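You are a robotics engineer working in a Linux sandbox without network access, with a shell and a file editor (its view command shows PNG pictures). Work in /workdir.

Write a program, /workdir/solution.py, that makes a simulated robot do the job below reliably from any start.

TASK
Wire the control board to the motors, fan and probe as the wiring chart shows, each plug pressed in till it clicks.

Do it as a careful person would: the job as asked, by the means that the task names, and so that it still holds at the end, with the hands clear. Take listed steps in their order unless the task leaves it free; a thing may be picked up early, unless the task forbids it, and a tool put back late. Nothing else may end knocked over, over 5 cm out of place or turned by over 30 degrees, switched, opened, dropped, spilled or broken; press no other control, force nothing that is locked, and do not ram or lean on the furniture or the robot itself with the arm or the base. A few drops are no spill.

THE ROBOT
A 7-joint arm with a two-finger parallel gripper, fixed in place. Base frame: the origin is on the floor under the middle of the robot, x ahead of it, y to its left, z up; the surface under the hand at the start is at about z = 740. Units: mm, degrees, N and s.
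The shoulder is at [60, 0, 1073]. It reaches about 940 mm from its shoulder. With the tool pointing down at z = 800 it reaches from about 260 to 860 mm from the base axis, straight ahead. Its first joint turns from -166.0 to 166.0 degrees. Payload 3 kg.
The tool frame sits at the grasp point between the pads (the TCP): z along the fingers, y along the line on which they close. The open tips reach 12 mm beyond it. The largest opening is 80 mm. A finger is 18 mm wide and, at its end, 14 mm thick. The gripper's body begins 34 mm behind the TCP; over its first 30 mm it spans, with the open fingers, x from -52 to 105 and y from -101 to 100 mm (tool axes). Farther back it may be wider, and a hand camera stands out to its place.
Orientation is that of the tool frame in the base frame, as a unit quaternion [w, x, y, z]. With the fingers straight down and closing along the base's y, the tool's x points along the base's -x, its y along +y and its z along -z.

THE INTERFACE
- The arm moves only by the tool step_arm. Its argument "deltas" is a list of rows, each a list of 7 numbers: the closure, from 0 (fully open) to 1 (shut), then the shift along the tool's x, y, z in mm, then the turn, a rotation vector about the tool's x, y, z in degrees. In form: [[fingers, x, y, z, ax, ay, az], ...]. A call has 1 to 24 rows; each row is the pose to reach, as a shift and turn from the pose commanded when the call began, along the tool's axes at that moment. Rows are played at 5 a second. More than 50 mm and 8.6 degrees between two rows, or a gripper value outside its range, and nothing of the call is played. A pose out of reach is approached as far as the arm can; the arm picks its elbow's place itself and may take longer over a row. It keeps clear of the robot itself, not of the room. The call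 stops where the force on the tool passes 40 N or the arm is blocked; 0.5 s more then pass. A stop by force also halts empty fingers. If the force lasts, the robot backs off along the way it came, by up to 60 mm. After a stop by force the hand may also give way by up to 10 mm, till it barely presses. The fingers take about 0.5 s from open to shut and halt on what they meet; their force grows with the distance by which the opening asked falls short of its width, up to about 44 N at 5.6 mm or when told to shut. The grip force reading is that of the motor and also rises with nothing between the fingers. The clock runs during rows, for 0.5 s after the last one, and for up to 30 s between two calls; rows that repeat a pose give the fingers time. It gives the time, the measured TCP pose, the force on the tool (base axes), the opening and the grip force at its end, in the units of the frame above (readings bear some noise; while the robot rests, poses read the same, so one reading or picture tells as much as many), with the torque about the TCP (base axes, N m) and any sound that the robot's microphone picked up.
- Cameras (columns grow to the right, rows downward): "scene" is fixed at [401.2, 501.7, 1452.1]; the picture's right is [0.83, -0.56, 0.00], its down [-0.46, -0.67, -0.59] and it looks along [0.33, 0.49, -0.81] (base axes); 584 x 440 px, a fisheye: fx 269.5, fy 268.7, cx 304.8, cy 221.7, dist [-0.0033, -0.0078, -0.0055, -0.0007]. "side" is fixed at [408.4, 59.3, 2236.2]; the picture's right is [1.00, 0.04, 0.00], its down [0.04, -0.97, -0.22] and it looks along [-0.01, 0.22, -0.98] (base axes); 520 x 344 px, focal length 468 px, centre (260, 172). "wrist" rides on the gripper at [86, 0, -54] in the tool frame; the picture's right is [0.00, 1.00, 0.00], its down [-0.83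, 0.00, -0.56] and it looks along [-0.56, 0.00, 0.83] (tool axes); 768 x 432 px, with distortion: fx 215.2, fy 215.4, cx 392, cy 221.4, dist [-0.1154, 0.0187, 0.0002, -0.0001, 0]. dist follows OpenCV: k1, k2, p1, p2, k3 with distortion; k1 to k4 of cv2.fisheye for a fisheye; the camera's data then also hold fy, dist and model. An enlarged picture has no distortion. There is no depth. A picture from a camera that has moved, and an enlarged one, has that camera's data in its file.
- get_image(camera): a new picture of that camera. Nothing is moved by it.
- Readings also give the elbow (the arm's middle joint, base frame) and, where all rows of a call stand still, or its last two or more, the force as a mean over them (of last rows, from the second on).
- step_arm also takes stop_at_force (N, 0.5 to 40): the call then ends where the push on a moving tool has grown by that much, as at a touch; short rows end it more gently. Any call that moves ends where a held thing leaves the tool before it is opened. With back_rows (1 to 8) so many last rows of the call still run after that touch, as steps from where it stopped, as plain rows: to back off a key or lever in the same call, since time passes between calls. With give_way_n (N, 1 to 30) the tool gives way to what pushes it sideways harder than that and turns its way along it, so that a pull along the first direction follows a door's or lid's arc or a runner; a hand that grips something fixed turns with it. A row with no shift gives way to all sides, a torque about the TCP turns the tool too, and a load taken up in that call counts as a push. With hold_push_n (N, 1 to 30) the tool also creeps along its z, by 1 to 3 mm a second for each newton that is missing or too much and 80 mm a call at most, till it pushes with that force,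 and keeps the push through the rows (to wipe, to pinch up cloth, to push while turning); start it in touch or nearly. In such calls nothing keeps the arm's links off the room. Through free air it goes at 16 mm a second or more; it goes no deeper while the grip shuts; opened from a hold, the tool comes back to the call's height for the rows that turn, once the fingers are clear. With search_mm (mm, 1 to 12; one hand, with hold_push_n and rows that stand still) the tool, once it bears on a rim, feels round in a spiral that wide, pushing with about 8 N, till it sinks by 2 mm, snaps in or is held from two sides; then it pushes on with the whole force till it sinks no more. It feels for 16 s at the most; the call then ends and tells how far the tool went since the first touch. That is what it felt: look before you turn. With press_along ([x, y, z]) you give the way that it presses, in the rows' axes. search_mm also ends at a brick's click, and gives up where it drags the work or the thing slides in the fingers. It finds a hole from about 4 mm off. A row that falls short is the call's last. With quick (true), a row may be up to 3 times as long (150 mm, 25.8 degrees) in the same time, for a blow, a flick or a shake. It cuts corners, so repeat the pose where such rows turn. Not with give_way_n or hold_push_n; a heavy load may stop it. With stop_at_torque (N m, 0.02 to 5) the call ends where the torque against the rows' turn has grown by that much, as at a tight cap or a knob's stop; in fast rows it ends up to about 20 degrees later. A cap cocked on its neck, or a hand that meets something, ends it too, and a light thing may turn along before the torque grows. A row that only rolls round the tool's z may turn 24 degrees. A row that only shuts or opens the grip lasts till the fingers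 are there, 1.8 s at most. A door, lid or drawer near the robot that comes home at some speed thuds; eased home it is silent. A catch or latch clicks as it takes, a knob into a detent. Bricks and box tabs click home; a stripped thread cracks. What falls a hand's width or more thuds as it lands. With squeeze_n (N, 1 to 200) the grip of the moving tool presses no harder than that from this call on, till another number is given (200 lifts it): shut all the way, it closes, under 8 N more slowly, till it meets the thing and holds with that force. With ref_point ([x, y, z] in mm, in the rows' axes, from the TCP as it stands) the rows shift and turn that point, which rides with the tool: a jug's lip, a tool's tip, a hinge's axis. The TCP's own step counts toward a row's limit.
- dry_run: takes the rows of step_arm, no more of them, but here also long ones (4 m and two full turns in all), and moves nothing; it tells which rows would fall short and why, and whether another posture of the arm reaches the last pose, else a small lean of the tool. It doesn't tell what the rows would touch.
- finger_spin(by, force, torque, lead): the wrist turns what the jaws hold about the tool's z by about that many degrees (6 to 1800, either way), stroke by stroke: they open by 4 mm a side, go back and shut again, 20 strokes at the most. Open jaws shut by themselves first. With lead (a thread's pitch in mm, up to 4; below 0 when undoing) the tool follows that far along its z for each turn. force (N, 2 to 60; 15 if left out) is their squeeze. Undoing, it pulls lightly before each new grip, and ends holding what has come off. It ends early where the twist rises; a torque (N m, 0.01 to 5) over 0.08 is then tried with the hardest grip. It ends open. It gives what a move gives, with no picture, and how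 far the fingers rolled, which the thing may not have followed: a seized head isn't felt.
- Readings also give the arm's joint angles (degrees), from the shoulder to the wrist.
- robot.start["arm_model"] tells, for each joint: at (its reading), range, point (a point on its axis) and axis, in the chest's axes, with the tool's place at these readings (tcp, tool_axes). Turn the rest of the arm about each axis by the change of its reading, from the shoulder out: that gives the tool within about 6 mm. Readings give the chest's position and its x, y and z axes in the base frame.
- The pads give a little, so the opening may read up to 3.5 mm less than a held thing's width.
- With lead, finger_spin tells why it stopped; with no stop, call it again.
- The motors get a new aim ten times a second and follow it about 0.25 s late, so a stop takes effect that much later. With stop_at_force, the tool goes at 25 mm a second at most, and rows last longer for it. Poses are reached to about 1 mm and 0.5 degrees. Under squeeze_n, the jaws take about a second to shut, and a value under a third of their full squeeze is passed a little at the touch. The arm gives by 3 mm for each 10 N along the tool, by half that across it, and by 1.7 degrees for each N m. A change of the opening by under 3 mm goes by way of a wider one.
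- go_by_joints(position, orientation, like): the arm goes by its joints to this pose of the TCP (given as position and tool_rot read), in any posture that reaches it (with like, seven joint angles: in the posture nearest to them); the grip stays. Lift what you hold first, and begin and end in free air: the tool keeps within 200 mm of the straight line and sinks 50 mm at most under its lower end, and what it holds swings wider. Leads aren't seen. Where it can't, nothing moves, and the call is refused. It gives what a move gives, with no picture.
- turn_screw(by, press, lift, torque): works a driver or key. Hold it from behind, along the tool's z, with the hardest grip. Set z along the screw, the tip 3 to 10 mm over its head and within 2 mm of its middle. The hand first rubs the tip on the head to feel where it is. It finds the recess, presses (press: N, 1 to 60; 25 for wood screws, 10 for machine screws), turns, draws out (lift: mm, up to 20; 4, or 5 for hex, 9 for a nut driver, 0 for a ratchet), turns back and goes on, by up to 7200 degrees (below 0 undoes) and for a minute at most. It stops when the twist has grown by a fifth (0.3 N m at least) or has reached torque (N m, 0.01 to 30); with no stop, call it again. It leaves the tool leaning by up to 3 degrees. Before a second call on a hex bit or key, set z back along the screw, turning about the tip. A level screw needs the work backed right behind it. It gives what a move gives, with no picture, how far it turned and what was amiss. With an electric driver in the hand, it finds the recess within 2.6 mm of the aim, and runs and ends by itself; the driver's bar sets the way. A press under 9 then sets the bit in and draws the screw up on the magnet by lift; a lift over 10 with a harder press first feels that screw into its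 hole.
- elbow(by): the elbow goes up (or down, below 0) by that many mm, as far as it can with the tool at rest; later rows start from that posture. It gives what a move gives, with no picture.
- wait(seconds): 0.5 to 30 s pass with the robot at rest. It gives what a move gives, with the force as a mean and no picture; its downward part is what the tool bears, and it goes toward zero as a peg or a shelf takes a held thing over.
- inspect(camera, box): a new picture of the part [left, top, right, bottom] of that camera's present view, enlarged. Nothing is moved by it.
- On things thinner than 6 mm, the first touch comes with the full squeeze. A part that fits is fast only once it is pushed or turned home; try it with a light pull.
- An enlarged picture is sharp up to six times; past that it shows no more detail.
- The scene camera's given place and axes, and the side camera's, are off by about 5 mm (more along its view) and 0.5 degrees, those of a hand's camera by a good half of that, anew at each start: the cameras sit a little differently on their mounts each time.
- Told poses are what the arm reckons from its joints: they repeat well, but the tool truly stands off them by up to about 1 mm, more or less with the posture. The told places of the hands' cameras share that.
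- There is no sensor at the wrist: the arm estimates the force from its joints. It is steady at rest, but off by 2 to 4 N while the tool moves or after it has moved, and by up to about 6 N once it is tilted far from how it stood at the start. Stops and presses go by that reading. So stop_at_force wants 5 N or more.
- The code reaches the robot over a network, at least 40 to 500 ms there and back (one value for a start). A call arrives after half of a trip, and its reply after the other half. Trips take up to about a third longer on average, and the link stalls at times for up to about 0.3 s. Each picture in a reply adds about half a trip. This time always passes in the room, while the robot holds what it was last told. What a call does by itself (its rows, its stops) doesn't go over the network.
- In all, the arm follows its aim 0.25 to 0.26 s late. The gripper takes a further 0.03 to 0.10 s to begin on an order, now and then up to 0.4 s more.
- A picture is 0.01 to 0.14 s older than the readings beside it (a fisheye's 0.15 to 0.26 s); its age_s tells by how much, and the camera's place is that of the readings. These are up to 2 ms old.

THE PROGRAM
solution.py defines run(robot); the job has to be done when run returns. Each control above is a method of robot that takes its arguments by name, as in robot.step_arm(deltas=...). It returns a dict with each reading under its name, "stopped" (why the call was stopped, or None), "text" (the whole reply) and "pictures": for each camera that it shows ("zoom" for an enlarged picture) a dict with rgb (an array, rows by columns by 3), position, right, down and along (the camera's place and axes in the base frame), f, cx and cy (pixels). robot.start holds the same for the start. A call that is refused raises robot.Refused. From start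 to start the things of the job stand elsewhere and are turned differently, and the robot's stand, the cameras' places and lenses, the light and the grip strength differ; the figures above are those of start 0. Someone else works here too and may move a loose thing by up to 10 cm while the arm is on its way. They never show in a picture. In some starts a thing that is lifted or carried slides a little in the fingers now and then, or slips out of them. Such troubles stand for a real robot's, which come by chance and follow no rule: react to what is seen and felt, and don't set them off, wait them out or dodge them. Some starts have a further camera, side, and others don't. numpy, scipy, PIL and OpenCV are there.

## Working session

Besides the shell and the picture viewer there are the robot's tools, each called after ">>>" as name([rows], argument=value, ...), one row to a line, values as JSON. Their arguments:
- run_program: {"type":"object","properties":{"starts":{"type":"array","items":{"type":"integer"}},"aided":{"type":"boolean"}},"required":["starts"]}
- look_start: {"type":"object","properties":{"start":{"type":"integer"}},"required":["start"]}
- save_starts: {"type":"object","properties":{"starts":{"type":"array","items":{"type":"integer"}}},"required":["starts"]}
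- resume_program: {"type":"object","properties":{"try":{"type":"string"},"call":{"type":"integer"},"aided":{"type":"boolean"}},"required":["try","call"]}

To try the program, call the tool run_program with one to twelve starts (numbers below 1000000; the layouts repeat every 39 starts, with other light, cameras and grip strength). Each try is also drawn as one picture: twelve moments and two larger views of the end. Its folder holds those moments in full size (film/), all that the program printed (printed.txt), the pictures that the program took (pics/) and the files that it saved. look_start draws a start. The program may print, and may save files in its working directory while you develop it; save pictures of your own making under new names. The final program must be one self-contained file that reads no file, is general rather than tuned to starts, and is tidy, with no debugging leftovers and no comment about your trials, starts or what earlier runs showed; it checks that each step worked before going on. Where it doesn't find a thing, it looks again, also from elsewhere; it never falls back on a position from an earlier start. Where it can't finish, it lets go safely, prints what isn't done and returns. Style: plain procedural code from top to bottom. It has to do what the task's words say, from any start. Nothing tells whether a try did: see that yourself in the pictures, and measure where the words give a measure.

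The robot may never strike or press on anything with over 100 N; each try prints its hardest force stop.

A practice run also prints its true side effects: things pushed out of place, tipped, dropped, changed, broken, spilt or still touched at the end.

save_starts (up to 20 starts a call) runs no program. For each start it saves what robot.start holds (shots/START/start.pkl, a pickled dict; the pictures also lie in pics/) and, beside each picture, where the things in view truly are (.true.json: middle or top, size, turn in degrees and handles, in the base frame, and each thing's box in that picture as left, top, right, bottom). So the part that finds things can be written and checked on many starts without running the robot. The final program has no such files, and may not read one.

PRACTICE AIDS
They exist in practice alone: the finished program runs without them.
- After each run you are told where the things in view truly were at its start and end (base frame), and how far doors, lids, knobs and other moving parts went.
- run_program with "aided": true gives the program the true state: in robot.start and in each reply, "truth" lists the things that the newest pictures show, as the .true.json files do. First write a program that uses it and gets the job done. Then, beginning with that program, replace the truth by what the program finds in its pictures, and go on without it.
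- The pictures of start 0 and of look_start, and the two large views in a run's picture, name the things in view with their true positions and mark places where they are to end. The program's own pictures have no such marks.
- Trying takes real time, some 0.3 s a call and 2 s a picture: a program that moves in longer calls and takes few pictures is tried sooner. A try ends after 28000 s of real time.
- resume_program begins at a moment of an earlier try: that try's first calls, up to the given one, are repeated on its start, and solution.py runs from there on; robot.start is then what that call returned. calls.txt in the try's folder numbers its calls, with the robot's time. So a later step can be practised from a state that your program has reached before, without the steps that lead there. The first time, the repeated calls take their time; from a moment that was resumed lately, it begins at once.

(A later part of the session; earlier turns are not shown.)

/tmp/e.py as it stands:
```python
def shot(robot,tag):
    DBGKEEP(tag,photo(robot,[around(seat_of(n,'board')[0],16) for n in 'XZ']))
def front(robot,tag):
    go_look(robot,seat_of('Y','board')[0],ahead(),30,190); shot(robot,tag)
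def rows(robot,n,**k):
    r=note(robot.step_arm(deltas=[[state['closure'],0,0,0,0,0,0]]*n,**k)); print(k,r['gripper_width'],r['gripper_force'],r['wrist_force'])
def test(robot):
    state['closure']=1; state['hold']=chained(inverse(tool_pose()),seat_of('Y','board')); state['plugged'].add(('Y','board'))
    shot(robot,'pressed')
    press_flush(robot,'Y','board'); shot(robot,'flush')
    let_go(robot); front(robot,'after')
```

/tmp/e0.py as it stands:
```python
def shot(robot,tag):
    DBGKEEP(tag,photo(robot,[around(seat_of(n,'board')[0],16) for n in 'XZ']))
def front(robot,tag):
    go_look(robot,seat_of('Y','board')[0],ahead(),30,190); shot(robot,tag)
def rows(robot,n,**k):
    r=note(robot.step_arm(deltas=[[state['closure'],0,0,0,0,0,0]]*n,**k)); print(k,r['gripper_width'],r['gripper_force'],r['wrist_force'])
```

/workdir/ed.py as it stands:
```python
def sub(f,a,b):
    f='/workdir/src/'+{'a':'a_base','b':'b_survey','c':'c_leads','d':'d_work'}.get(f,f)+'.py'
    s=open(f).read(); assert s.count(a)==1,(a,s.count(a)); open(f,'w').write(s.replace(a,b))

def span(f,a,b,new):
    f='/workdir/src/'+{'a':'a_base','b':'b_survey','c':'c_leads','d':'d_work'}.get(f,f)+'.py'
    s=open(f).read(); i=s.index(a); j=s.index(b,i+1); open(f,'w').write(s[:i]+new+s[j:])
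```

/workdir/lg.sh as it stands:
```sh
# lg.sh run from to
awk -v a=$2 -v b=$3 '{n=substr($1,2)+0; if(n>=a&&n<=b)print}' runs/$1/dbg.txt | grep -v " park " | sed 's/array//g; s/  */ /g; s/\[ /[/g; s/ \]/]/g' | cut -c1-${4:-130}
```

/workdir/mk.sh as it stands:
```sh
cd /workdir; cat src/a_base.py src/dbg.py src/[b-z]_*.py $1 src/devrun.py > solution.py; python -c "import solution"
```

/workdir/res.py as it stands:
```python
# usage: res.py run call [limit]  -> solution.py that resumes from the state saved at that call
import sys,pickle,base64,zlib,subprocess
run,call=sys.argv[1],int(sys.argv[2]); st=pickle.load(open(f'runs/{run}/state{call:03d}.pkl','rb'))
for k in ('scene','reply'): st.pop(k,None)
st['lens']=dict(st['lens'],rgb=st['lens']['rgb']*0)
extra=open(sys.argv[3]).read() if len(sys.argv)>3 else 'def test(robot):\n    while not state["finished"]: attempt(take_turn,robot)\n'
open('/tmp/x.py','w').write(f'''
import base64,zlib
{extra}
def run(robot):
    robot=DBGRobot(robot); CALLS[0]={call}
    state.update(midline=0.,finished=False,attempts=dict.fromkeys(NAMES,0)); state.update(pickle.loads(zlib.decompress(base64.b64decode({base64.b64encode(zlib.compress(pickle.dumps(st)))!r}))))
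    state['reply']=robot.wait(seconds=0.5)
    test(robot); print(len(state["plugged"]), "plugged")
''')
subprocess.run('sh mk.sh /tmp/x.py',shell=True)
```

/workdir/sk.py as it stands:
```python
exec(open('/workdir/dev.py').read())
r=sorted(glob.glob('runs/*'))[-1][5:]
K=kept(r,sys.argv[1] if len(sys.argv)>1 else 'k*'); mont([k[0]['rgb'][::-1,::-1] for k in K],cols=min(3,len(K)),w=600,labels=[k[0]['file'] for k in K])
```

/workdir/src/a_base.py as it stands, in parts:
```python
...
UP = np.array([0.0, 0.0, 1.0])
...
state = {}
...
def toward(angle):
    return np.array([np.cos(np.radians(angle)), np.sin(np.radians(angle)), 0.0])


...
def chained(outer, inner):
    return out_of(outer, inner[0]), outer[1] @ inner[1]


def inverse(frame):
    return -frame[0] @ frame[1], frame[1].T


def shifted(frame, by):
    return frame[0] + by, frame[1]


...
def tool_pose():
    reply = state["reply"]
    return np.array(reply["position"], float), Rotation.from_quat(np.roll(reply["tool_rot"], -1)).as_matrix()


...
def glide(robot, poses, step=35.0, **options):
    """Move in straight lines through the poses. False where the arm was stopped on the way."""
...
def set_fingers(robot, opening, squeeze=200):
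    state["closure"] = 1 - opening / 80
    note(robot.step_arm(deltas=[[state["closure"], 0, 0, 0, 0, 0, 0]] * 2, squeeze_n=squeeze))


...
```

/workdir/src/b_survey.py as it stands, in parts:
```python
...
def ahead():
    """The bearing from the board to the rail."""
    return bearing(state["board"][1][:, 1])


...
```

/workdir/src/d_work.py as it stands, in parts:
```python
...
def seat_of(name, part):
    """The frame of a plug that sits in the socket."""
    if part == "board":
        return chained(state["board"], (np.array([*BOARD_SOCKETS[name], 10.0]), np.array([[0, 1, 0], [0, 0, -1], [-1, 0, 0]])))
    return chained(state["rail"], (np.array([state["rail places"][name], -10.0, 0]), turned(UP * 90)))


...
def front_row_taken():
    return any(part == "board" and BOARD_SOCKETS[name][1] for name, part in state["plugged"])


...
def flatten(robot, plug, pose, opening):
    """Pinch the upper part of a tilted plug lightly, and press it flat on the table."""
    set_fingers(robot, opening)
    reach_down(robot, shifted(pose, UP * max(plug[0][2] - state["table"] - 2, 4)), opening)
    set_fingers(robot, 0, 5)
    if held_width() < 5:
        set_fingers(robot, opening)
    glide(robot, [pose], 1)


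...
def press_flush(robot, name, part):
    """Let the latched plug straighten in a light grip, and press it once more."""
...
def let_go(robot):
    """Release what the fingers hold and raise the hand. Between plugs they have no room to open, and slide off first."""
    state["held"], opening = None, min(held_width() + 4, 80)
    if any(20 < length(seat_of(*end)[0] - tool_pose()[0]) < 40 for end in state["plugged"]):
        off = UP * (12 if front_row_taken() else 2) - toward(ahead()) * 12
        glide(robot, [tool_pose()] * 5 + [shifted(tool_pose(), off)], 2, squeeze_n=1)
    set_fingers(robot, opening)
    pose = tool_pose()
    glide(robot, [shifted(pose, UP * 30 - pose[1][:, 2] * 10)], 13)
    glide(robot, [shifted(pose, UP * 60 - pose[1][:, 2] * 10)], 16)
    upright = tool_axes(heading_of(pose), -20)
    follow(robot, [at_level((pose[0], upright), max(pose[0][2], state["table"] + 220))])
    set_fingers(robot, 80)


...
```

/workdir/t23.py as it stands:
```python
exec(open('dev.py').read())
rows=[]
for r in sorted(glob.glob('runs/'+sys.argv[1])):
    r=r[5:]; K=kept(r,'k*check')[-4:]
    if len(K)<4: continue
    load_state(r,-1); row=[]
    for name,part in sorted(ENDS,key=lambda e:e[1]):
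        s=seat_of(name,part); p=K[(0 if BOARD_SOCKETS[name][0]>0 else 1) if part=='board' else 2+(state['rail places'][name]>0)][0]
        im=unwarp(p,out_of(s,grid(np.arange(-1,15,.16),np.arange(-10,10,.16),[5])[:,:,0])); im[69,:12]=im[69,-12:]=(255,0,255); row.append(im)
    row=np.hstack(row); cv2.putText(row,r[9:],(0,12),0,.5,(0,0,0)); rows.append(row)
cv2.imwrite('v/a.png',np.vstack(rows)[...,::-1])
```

View /workdir/v/a.png

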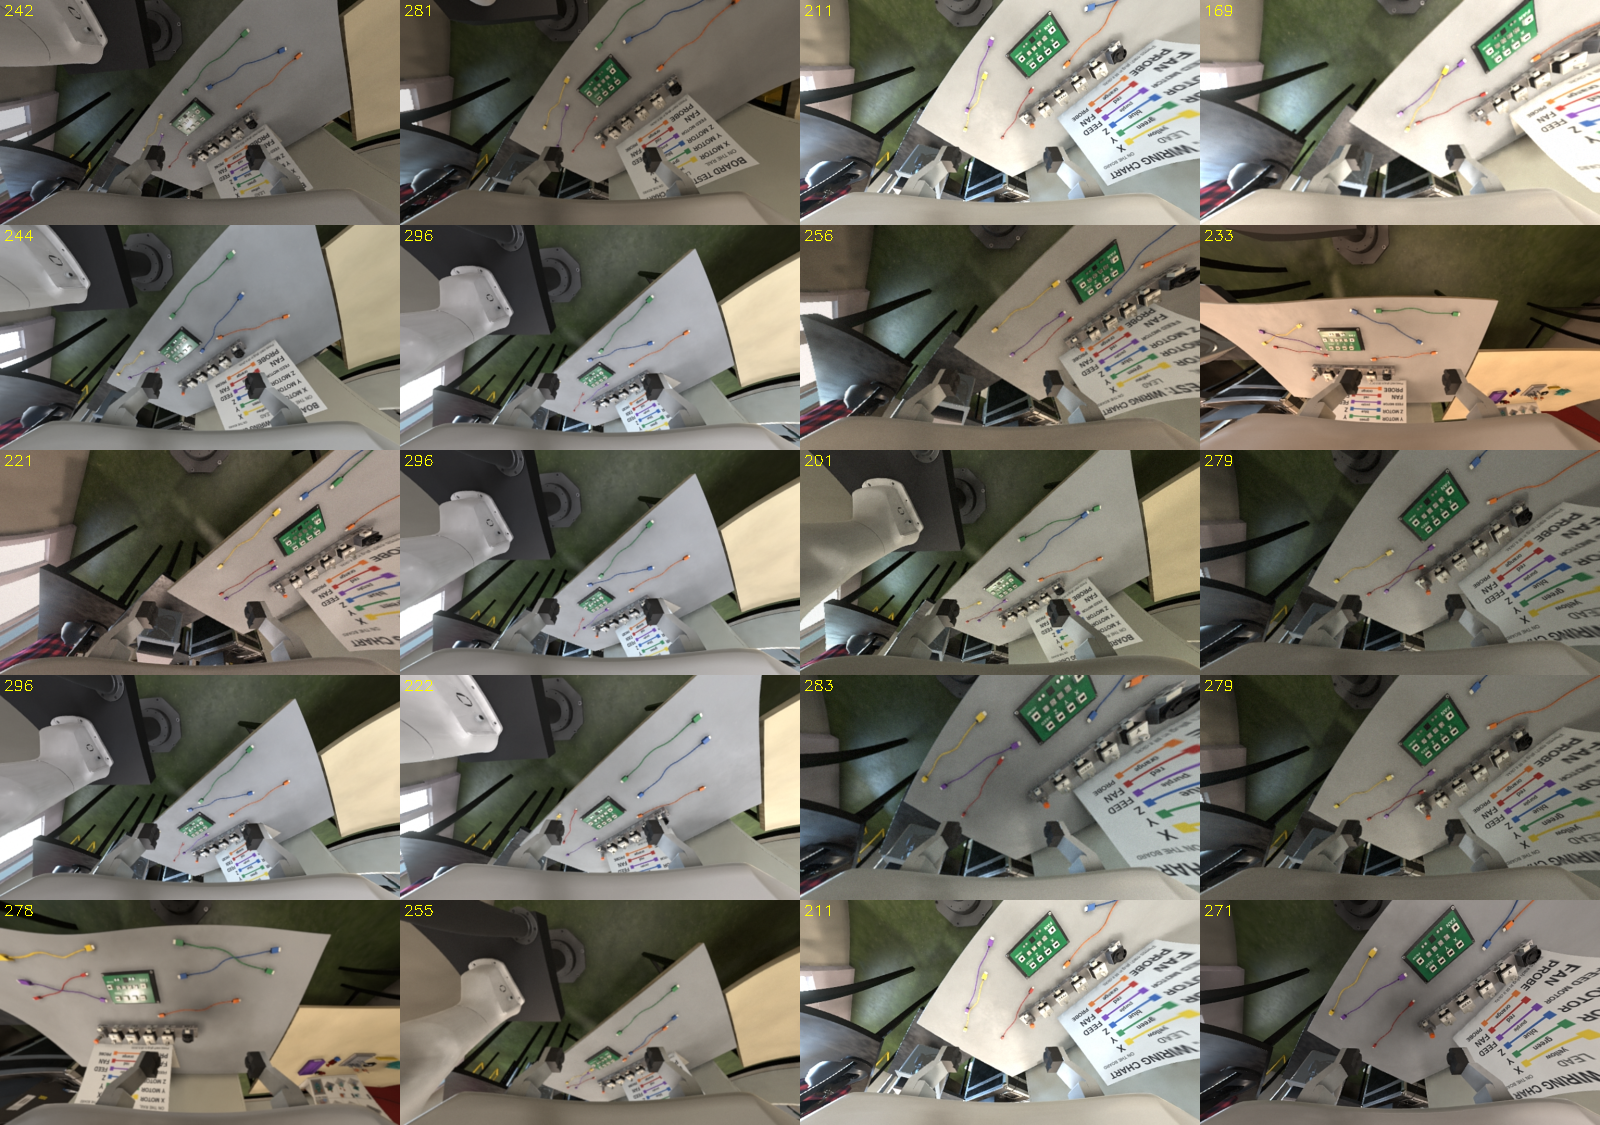

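```bash
cd /workdir && python t23.py '032*'; for r in runs/032*; do echo ${r:14} $(grep -E "FLUSH . board|FLUSH FEED board" $r/dbg.txt | sed 's/.*FLUSH//; s/board//; s/snap//; s/  */ /g'); done
```

```text
156 X [-0.4 -0. -0.1] FEED [0.8 0.6 1. ] Z [0.8 0.3 1.1] Y [-0.1 -0. 0.1]
157 FEED [ 0.8 -0.2 0.9] Z [ 0.5 -0.1 0.8] X [ 0.6 -0. 1. ] Y [ 1. -0.2 0.8]
158 X [0.5 0.2 0.3] FEED [-0.6 0. -0.1] Z [0.9 0.1 0.8] Y [ 0.5 -0. 0.4]
161 X [1. 0.1 0.9] Y [0.9 0.1 0.8] FEED [0.6 0.2 1.1] Z [ 0.8 -0.3 0.7]
162 FEED [ 1.2 -0.3 0.9] Z [ 0.6 -0.1 1.3] X [ 1.3 -0. 0.9] Y [ 1. -0.1 1.1]
165 FEED [ 1.3 -0.3 0.2] Z [ 0.5 -0.3 0.4] X [ 0.9 -0.3 0.5] Y [0.3 0.3 0.5]
167 FEED [ 1. 1.1 -0.5] Z [ 0.5 0.3 -0.2] X [-0.6 1.4 -0.7] Y [-0.8 0.4 -0.8]
169
170 X [1.2 0.4 0.5] Y [1.2 0.1 1. ] Z [1. 0.6 0.3]
172 X [ 0.1 -0.8 1.4] FEED [ 0.5 -1.1 1.1] Y [-0.5 -0.6 0.1] Z [ 0.4 -0.5 1.3]
175 FEED [ 0.5 -0.4 0.3] Z [ 0.1 -0.4 0. ] X [ 0.6 -0.3 0.5] Y [ 0.3 -0.3 0.5]
193 X [-2.4 -0.1 0.6] Y [0.2 0.2 0.4] FEED [ 1.9 -0.7 1.7] Z [0.6 0.3 0.5]
```

View /workdir/v/a.png

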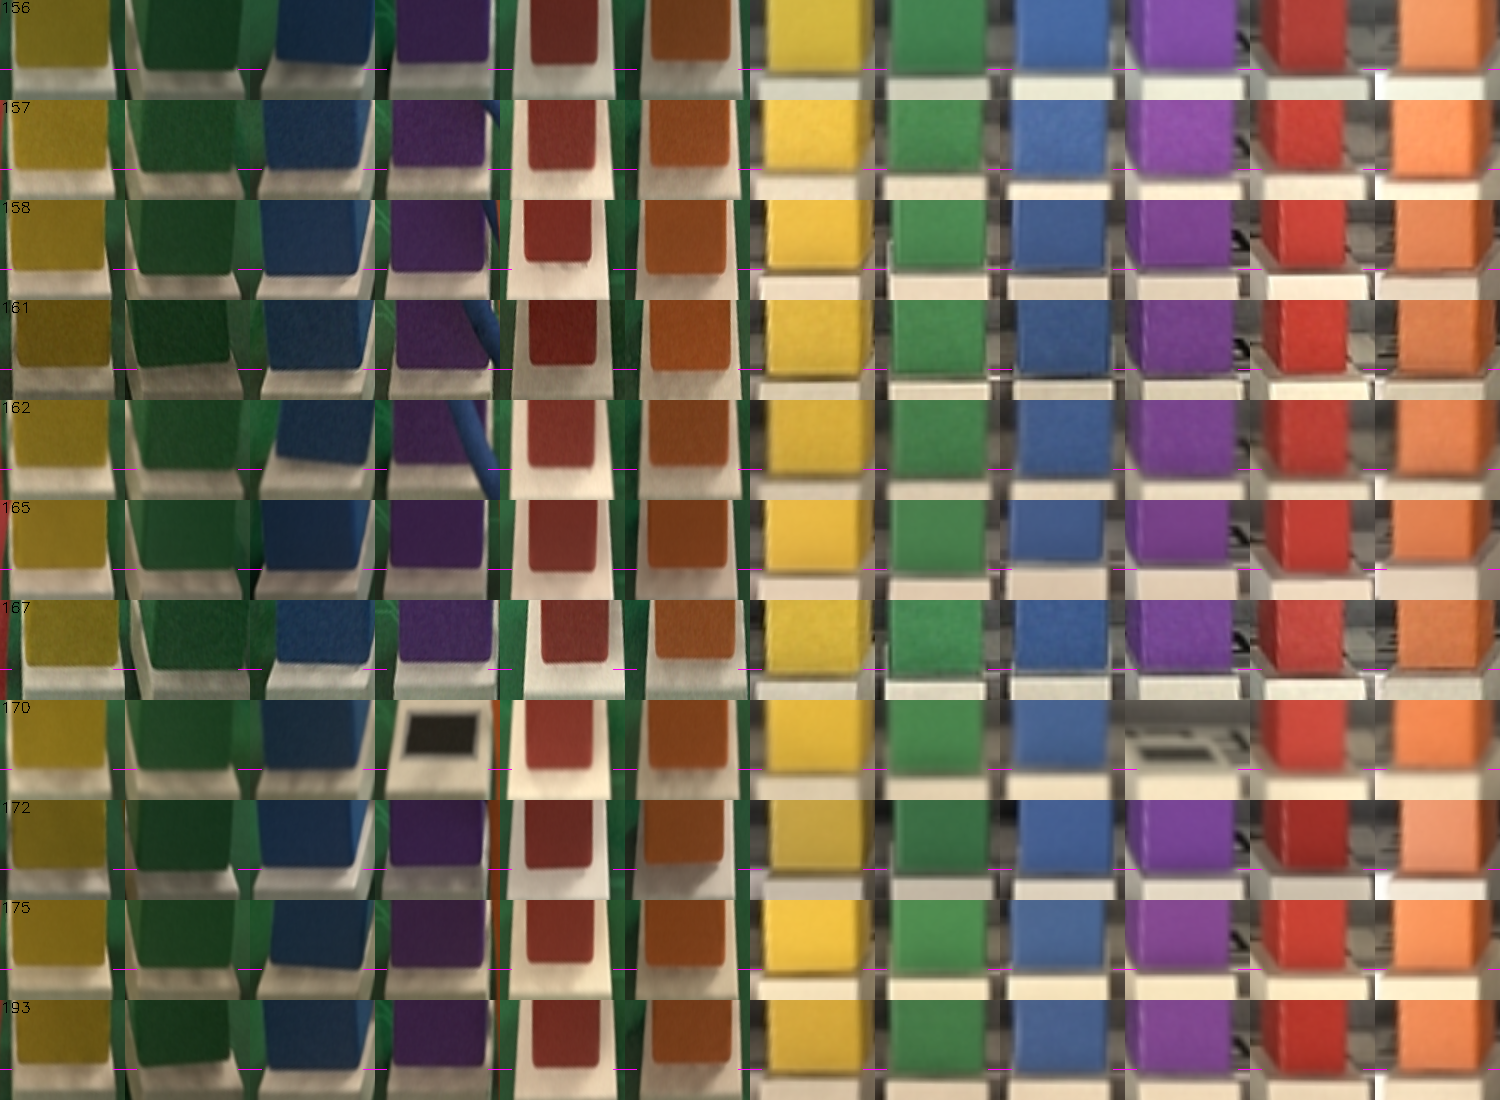

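```bash
cd /workdir && n=$(grep "PRESS Y board" runs/032_start162/dbg.txt | sed 's/^\[\([0-9]*\).*/\1/'); echo $n; sh lg.sh 032_start162 $((n-8)) $((n+8)) 130; ls runs/032_start162/state*
```

```text
262
[254 404.1] . [-59.8 -47.1 82.3] F [0.3 0.6 -1.1] w 14.1 [-22 56 73 144 -105 49 85]
[255 406.0] . [-14.4 -52.1 75.7] F [0.6 0.2 0.5] w 14.1 [-33 62 70 153 -149 54 104]
[256 407.2] . [-15.5 -52.8 57.] F [1.4 0.2 1.9] w 14.1 [-33 67 67 152 -153 57 102]
[257 408.5] . [-15.5 -24.3 56.9] F [0.6 0.9 1.8] w 14.1 [-30 68 67 148 -152 55 100]
[258 408.5] near Z 0.49 [0. 1.4 0.] [0. -0. 0.]
[258 408.5] near X 0.29 [0.7 -0.8 0.1] [0. 0. 0.]
[258 408.5] LINE 0.66
[259 410.4] . [-14.7 -11.1 56.1] F [1.9 0.4 1.6] w 14.1 [-29 69 67 145 -150 55 99]
[260 410.4] near Y 0.09 [-0.6 -0. -2.3] [-0. 1.8 -0.]
[261 411.7] . [-14. -10.1 54.2] F [0.8 0.5 1.1] w 14.1 [-29 69 66 145 -152 55 100]
[262 415.9] . [-14.8 -11.5 42.9] F [-0.1 -0.8 3.5] w 14.1 [-28 71 64 145 -156 56 102] STOP stopped in row 6: it sank and bears aga
[262 415.9] PRESS Y board [1. -0. 1.] snap
[263 417.0] . [-14.8 -11.5 42.9] F [0. -0.6 1.7] w 14.8 [-28 71 64 145 -156 56 102]
[264 418.1] . [-14.8 -11.5 42.9] F [-0.1 -0.6 1.5] w 14.1 [-28 71 64 145 -156 56 102]
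[265 420.2] . [-14.8 -11.5 42.9] F [-0.6 -0.6 1.5] w 14.1 [-28 71 64 145 -157 56 102] STOP stopped in row 7: the force on the tool
[265 420.2] FLUSH Y board [1. -0.1 1.1] snap
[266 423.3] . [-14.8 -21.9 44.] F [4.5 4.6 -1.] w 15.0 [-29 70 64 147 -157 57 103]
[267 425.1] . [-14.7 -21.9 44.2] F [4.4 1.3 1.5] w 18.9 [-29 70 64 147 -157 57 103]
[268 426.4] . [-14.8 -31.1 81.7] F [1.7 1.4 2.8] w 18.9 [-34 67 70 151 -151 56 101]
[269 427.5] . [-14.8 -29.1 111.1] F [1. 2. 1.6] w 18.9 [-36 65 75 152 -147 56 100]
[269 427.5] plan 15.18 1 2
[270 428.7] . [-14.6 -29.1 110.9] F [1.5 2.4 0.7] w 18.9 [-33 56 75 151 -146 51 107]
runs/032_start162/state018.pkl
runs/032_start162/state048.pkl
runs/032_start162/state079.pkl
runs/032_start162/state109.pkl
runs/032_start162/state143.pkl
runs/032_start162/state174.pkl
runs/032_start162/state207.pkl
runs/032_start162/state237.pkl
runs/032_start162/state272.pkl
runs/032_start162/state302.pkl
runs/032_start162/state335.pkl
runs/032_start162/state375.pkl
runs/032_start162/state406.pkl
```

```bash
cd /workdir && cat /tmp/e0.py > /tmp/e.py && cat >> /tmp/e.py <<'E'
def test(robot):
    state['closure']=1; state['hold']=chained(inverse(tool_pose()),seat_of('Y','board')); state['plugged'].add(('Y','board'))
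    shot(robot,'pressed')
    press_flush(robot,'Y','board'); shot(robot,'flush')
    glide(robot, [tool_pose()] * 5 + [shifted(tool_pose(), UP*2-toward(ahead())*12)], 2, squeeze_n=1); shot(robot,'slid')
    set_fingers(robot,19); shot(robot,'opened')
    pose=tool_pose(); glide(robot, [shifted(pose, UP * 30 - pose[1][:, 2] * 10)], 13); shot(robot,'up')
    glide(robot, [shifted(pose, UP * 60 - pose[1][:, 2] * 10)], 13)
    front(robot,'after')
E
python res.py 032_start162 237 /tmp/e.py
```

```text
(no output)
```

>>> resume_program(try="032_start162", call=262)

```text
start 162: the program ran to its end; ended at 432 s after 15 calls; force stops 0; side effects: none; picture: runs/038_start162/film.png
truly, at the start (base frame, mm): yellow lead middle [545.0, 132.0, 742.0]; yellow plug middle [478.0, 253.0, 745.0], turned 29.0 degrees; yellow plug middle [612.0, 11.0, 745.0], turned -151.0 degrees; green lead middle [53.0, 573.0, 742.0]; green plug middle [-5.0, 699.0, 745.0], turned 26.0 degrees; green plug middle [115.0, 449.0, 745.0], turned -154.0 degrees; blue lead middle [120.0, 566.0, 742.0]; blue plug middle [18.0, 659.0, 748.0], turned 51.0 degrees; blue plug middle [226.0, 477.0, 745.0], turned -130.0 degrees; purple lead middle [565.0, 307.0, 742.0]; purple plug middle [458.0, 394.0, 745.0], turned 48.0 degrees; purple plug middle [673.0, 220.0, 745.0], turned -130.0 degrees; red lead middle [611.0, 250.0, 743.0]; red plug middle [692.0, 137.0, 745.0], turned -141.0 degrees; orange lead middle [254.0, 681.0, 742.0]; orange plug middle [193.0, 805.0, 745.0], turned 25.0 degrees
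truly, at the end (base frame, mm): yellow lead middle [367.0, 445.0, 792.0]; yellow plug middle [329.0, 435.0, 775.0], turned 135.0 degrees; yellow plug middle [417.0, 510.0, 776.0], turned -45.0 degrees; green lead middle [333.0, 461.0, 789.0]; green plug middle [349.0, 413.0, 776.0], turned 135.0 degrees; green plug middle [366.0, 561.0, 776.0], turned -45.0 degrees; blue lead middle [423.0, 367.0, 778.0]; blue plug middle [372.0, 391.0, 776.0], turned 137.0 degrees; blue plug middle [518.0, 408.0, 776.0], turned -45.0 degrees; purple lead middle [409.0, 398.0, 797.0]; purple plug middle [393.0, 372.0, 775.0], turned 135.0 degrees; purple plug middle [468.0, 459.0, 776.0], turned -45.0 degrees; red lead middle [570.0, 188.0, 742.0]; red plug middle [442.0, 241.0, 745.0], turned 65.0 degrees; red plug middle [696.0, 131.0, 745.0], turned -115.0 degrees; orange lead middle [254.0, 681.0, 742.0]
8 plugged
```

```bash
cd /workdir && python sk.py
```

```text
(no output)
```

View /workdir/v/a.png

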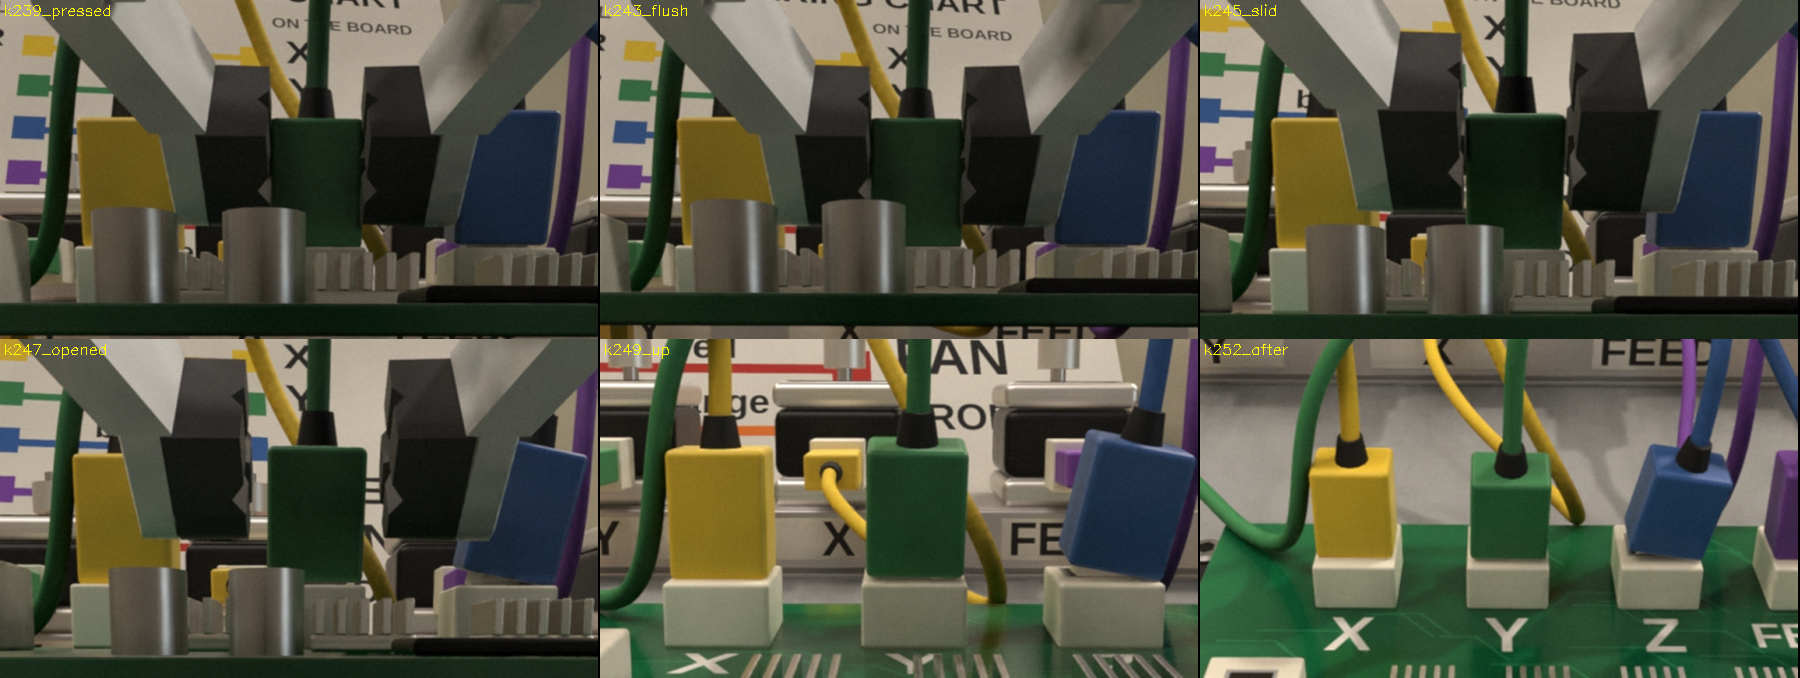

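```bash
cd /workdir && python - <<'E'
from ed import *
span('d','        off = UP * (12 if','    set_fingers(robot, opening)\n    pose = tool_pose()','''        clear = shifted(tool_pose(), UP * (18 if front_row_taken() else 3) - toward(ahead()) * 18)
        if not glide(robot, [tool_pose()] * 5 + [clear], 2.5, squeeze_n=1):
            glide(robot, [clear], 2.5)
''')
E
cat /tmp/e0.py > /tmp/e.py && cat >> /tmp/e.py <<'E'
def test(robot):
    state['closure']=1; state['hold']=chained(inverse(tool_pose()),seat_of('Y','board')); state['plugged'].add(('Y','board'))
    press_flush(robot,'Y','board'); shot(robot,'flush')
    let_go(robot)
    front(robot,'after')
E
python res.py 032_start162 237 /tmp/e.py
```

```text
(no output)
```

>>> resume_program(try="032_start162", call=262)

```text
start 162: the program ran to its end; ended at 439 s after 15 calls; force stops 0; side effects: none; picture: runs/039_start162/film.png
truly, at the start (base frame, mm): yellow lead middle [545.0, 132.0, 742.0]; yellow plug middle [478.0, 253.0, 745.0], turned 29.0 degrees; yellow plug middle [612.0, 11.0, 745.0], turned -151.0 degrees; green lead middle [53.0, 573.0, 742.0]; green plug middle [-5.0, 699.0, 745.0], turned 26.0 degrees; green plug middle [115.0, 449.0, 745.0], turned -154.0 degrees; blue lead middle [120.0, 566.0, 742.0]; blue plug middle [18.0, 659.0, 748.0], turned 51.0 degrees; blue plug middle [226.0, 477.0, 745.0], turned -130.0 degrees; purple lead middle [565.0, 307.0, 742.0]; purple plug middle [458.0, 394.0, 745.0], turned 48.0 degrees; purple plug middle [673.0, 220.0, 745.0], turned -130.0 degrees; red lead middle [611.0, 250.0, 743.0]; red plug middle [692.0, 137.0, 745.0], turned -141.0 degrees; orange lead middle [254.0, 681.0, 742.0]; orange plug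 middle [193.0, 805.0, 745.0], turned 25.0 degrees
truly, at the end (base frame, mm): yellow lead middle [367.0, 445.0, 792.0]; yellow plug middle [329.0, 435.0, 775.0], turned 135.0 degrees; yellow plug middle [417.0, 510.0, 776.0], turned -45.0 degrees; green lead middle [333.0, 461.0, 789.0]; green plug middle [349.0, 413.0, 776.0], turned 135.0 degrees; green plug middle [366.0, 561.0, 776.0], turned -45.0 degrees; blue lead middle [422.0, 368.0, 780.0]; blue plug middle [371.0, 392.0, 776.0], turned 135.0 degrees; blue plug middle [518.0, 408.0, 776.0], turned -45.0 degrees; purple lead middle [409.0, 398.0, 797.0]; purple plug middle [393.0, 372.0, 775.0], turned 135.0 degrees; purple plug middle [468.0, 459.0, 776.0], turned -45.0 degrees; red lead middle [570.0, 188.0, 742.0]; red plug middle [442.0, 241.0, 745.0], turned 65.0 degrees; red plug middle [696.0, 131.0, 745.0], turned -115.0 degrees; orange lead middle [254.0, 681.0, 742.0]
8 plugged
```

```bash
cd /workdir && python sk.py; sh lg.sh $(ls runs | tail -1) 240 247 170
```

```text
[240 419.3] . [-14.7 -11.4 43.1] F [0. -0.6 1.5] w 14.1 [-28 71 64 145 -156 56 102]
[241 421.4] . [-14.8 -11.5 43.1] F [1. 0.6 3.3] w 14.1 [-28 71 64 145 -157 56 102] STOP stopped in row 7: the force on the tool changed by as much as was asked; the comma
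[241 421.4] FLUSH Y board [0. -0.1 0.1] snap
[243 425.3] . [-15.3 -29.1 45.7] F [2.8 2.7 1.9] w 0.0 [-30 70 65 148 -157 57 103] STOP stopped in row 13: the held thing left the tool; the commanded pose is now the mea
[244 426.2] . [-15.1 -29.2 45.5] F [3. 1.8 2.2] w 0.0 [-30 70 64 148 -158 57 104]
[245 427.5] . [-15.1 -29.1 45.6] F [2.7 2. 1.8] w 19.0 [-30 70 64 148 -158 57 104]
[246 428.9] . [-15.2 -37.3 82.1] F [1.4 1.6 0.7] w 19.0 [-34 67 70 152 -152 57 102]
[247 430.0] . [-14.6 -36.5 112.9] F [2.8 1.5 0.4] w 19.0 [-37 65 76 154 -147 56 100]
[247 430.0] plan 15.57 1 2
```

View /workdir/v/a.png

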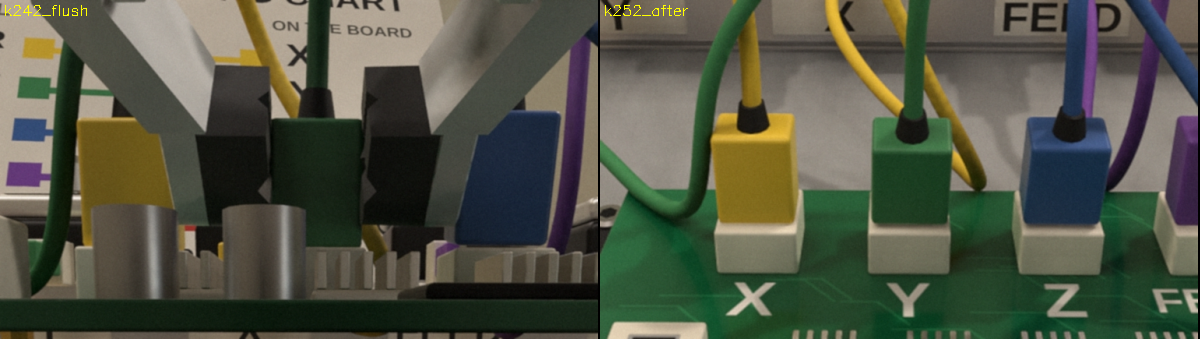

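```bash
cd /workdir && sh mk.sh; df -h /workdir | tail -1
```

```text
/dev/vda        252G   13G   69G  16% /
```

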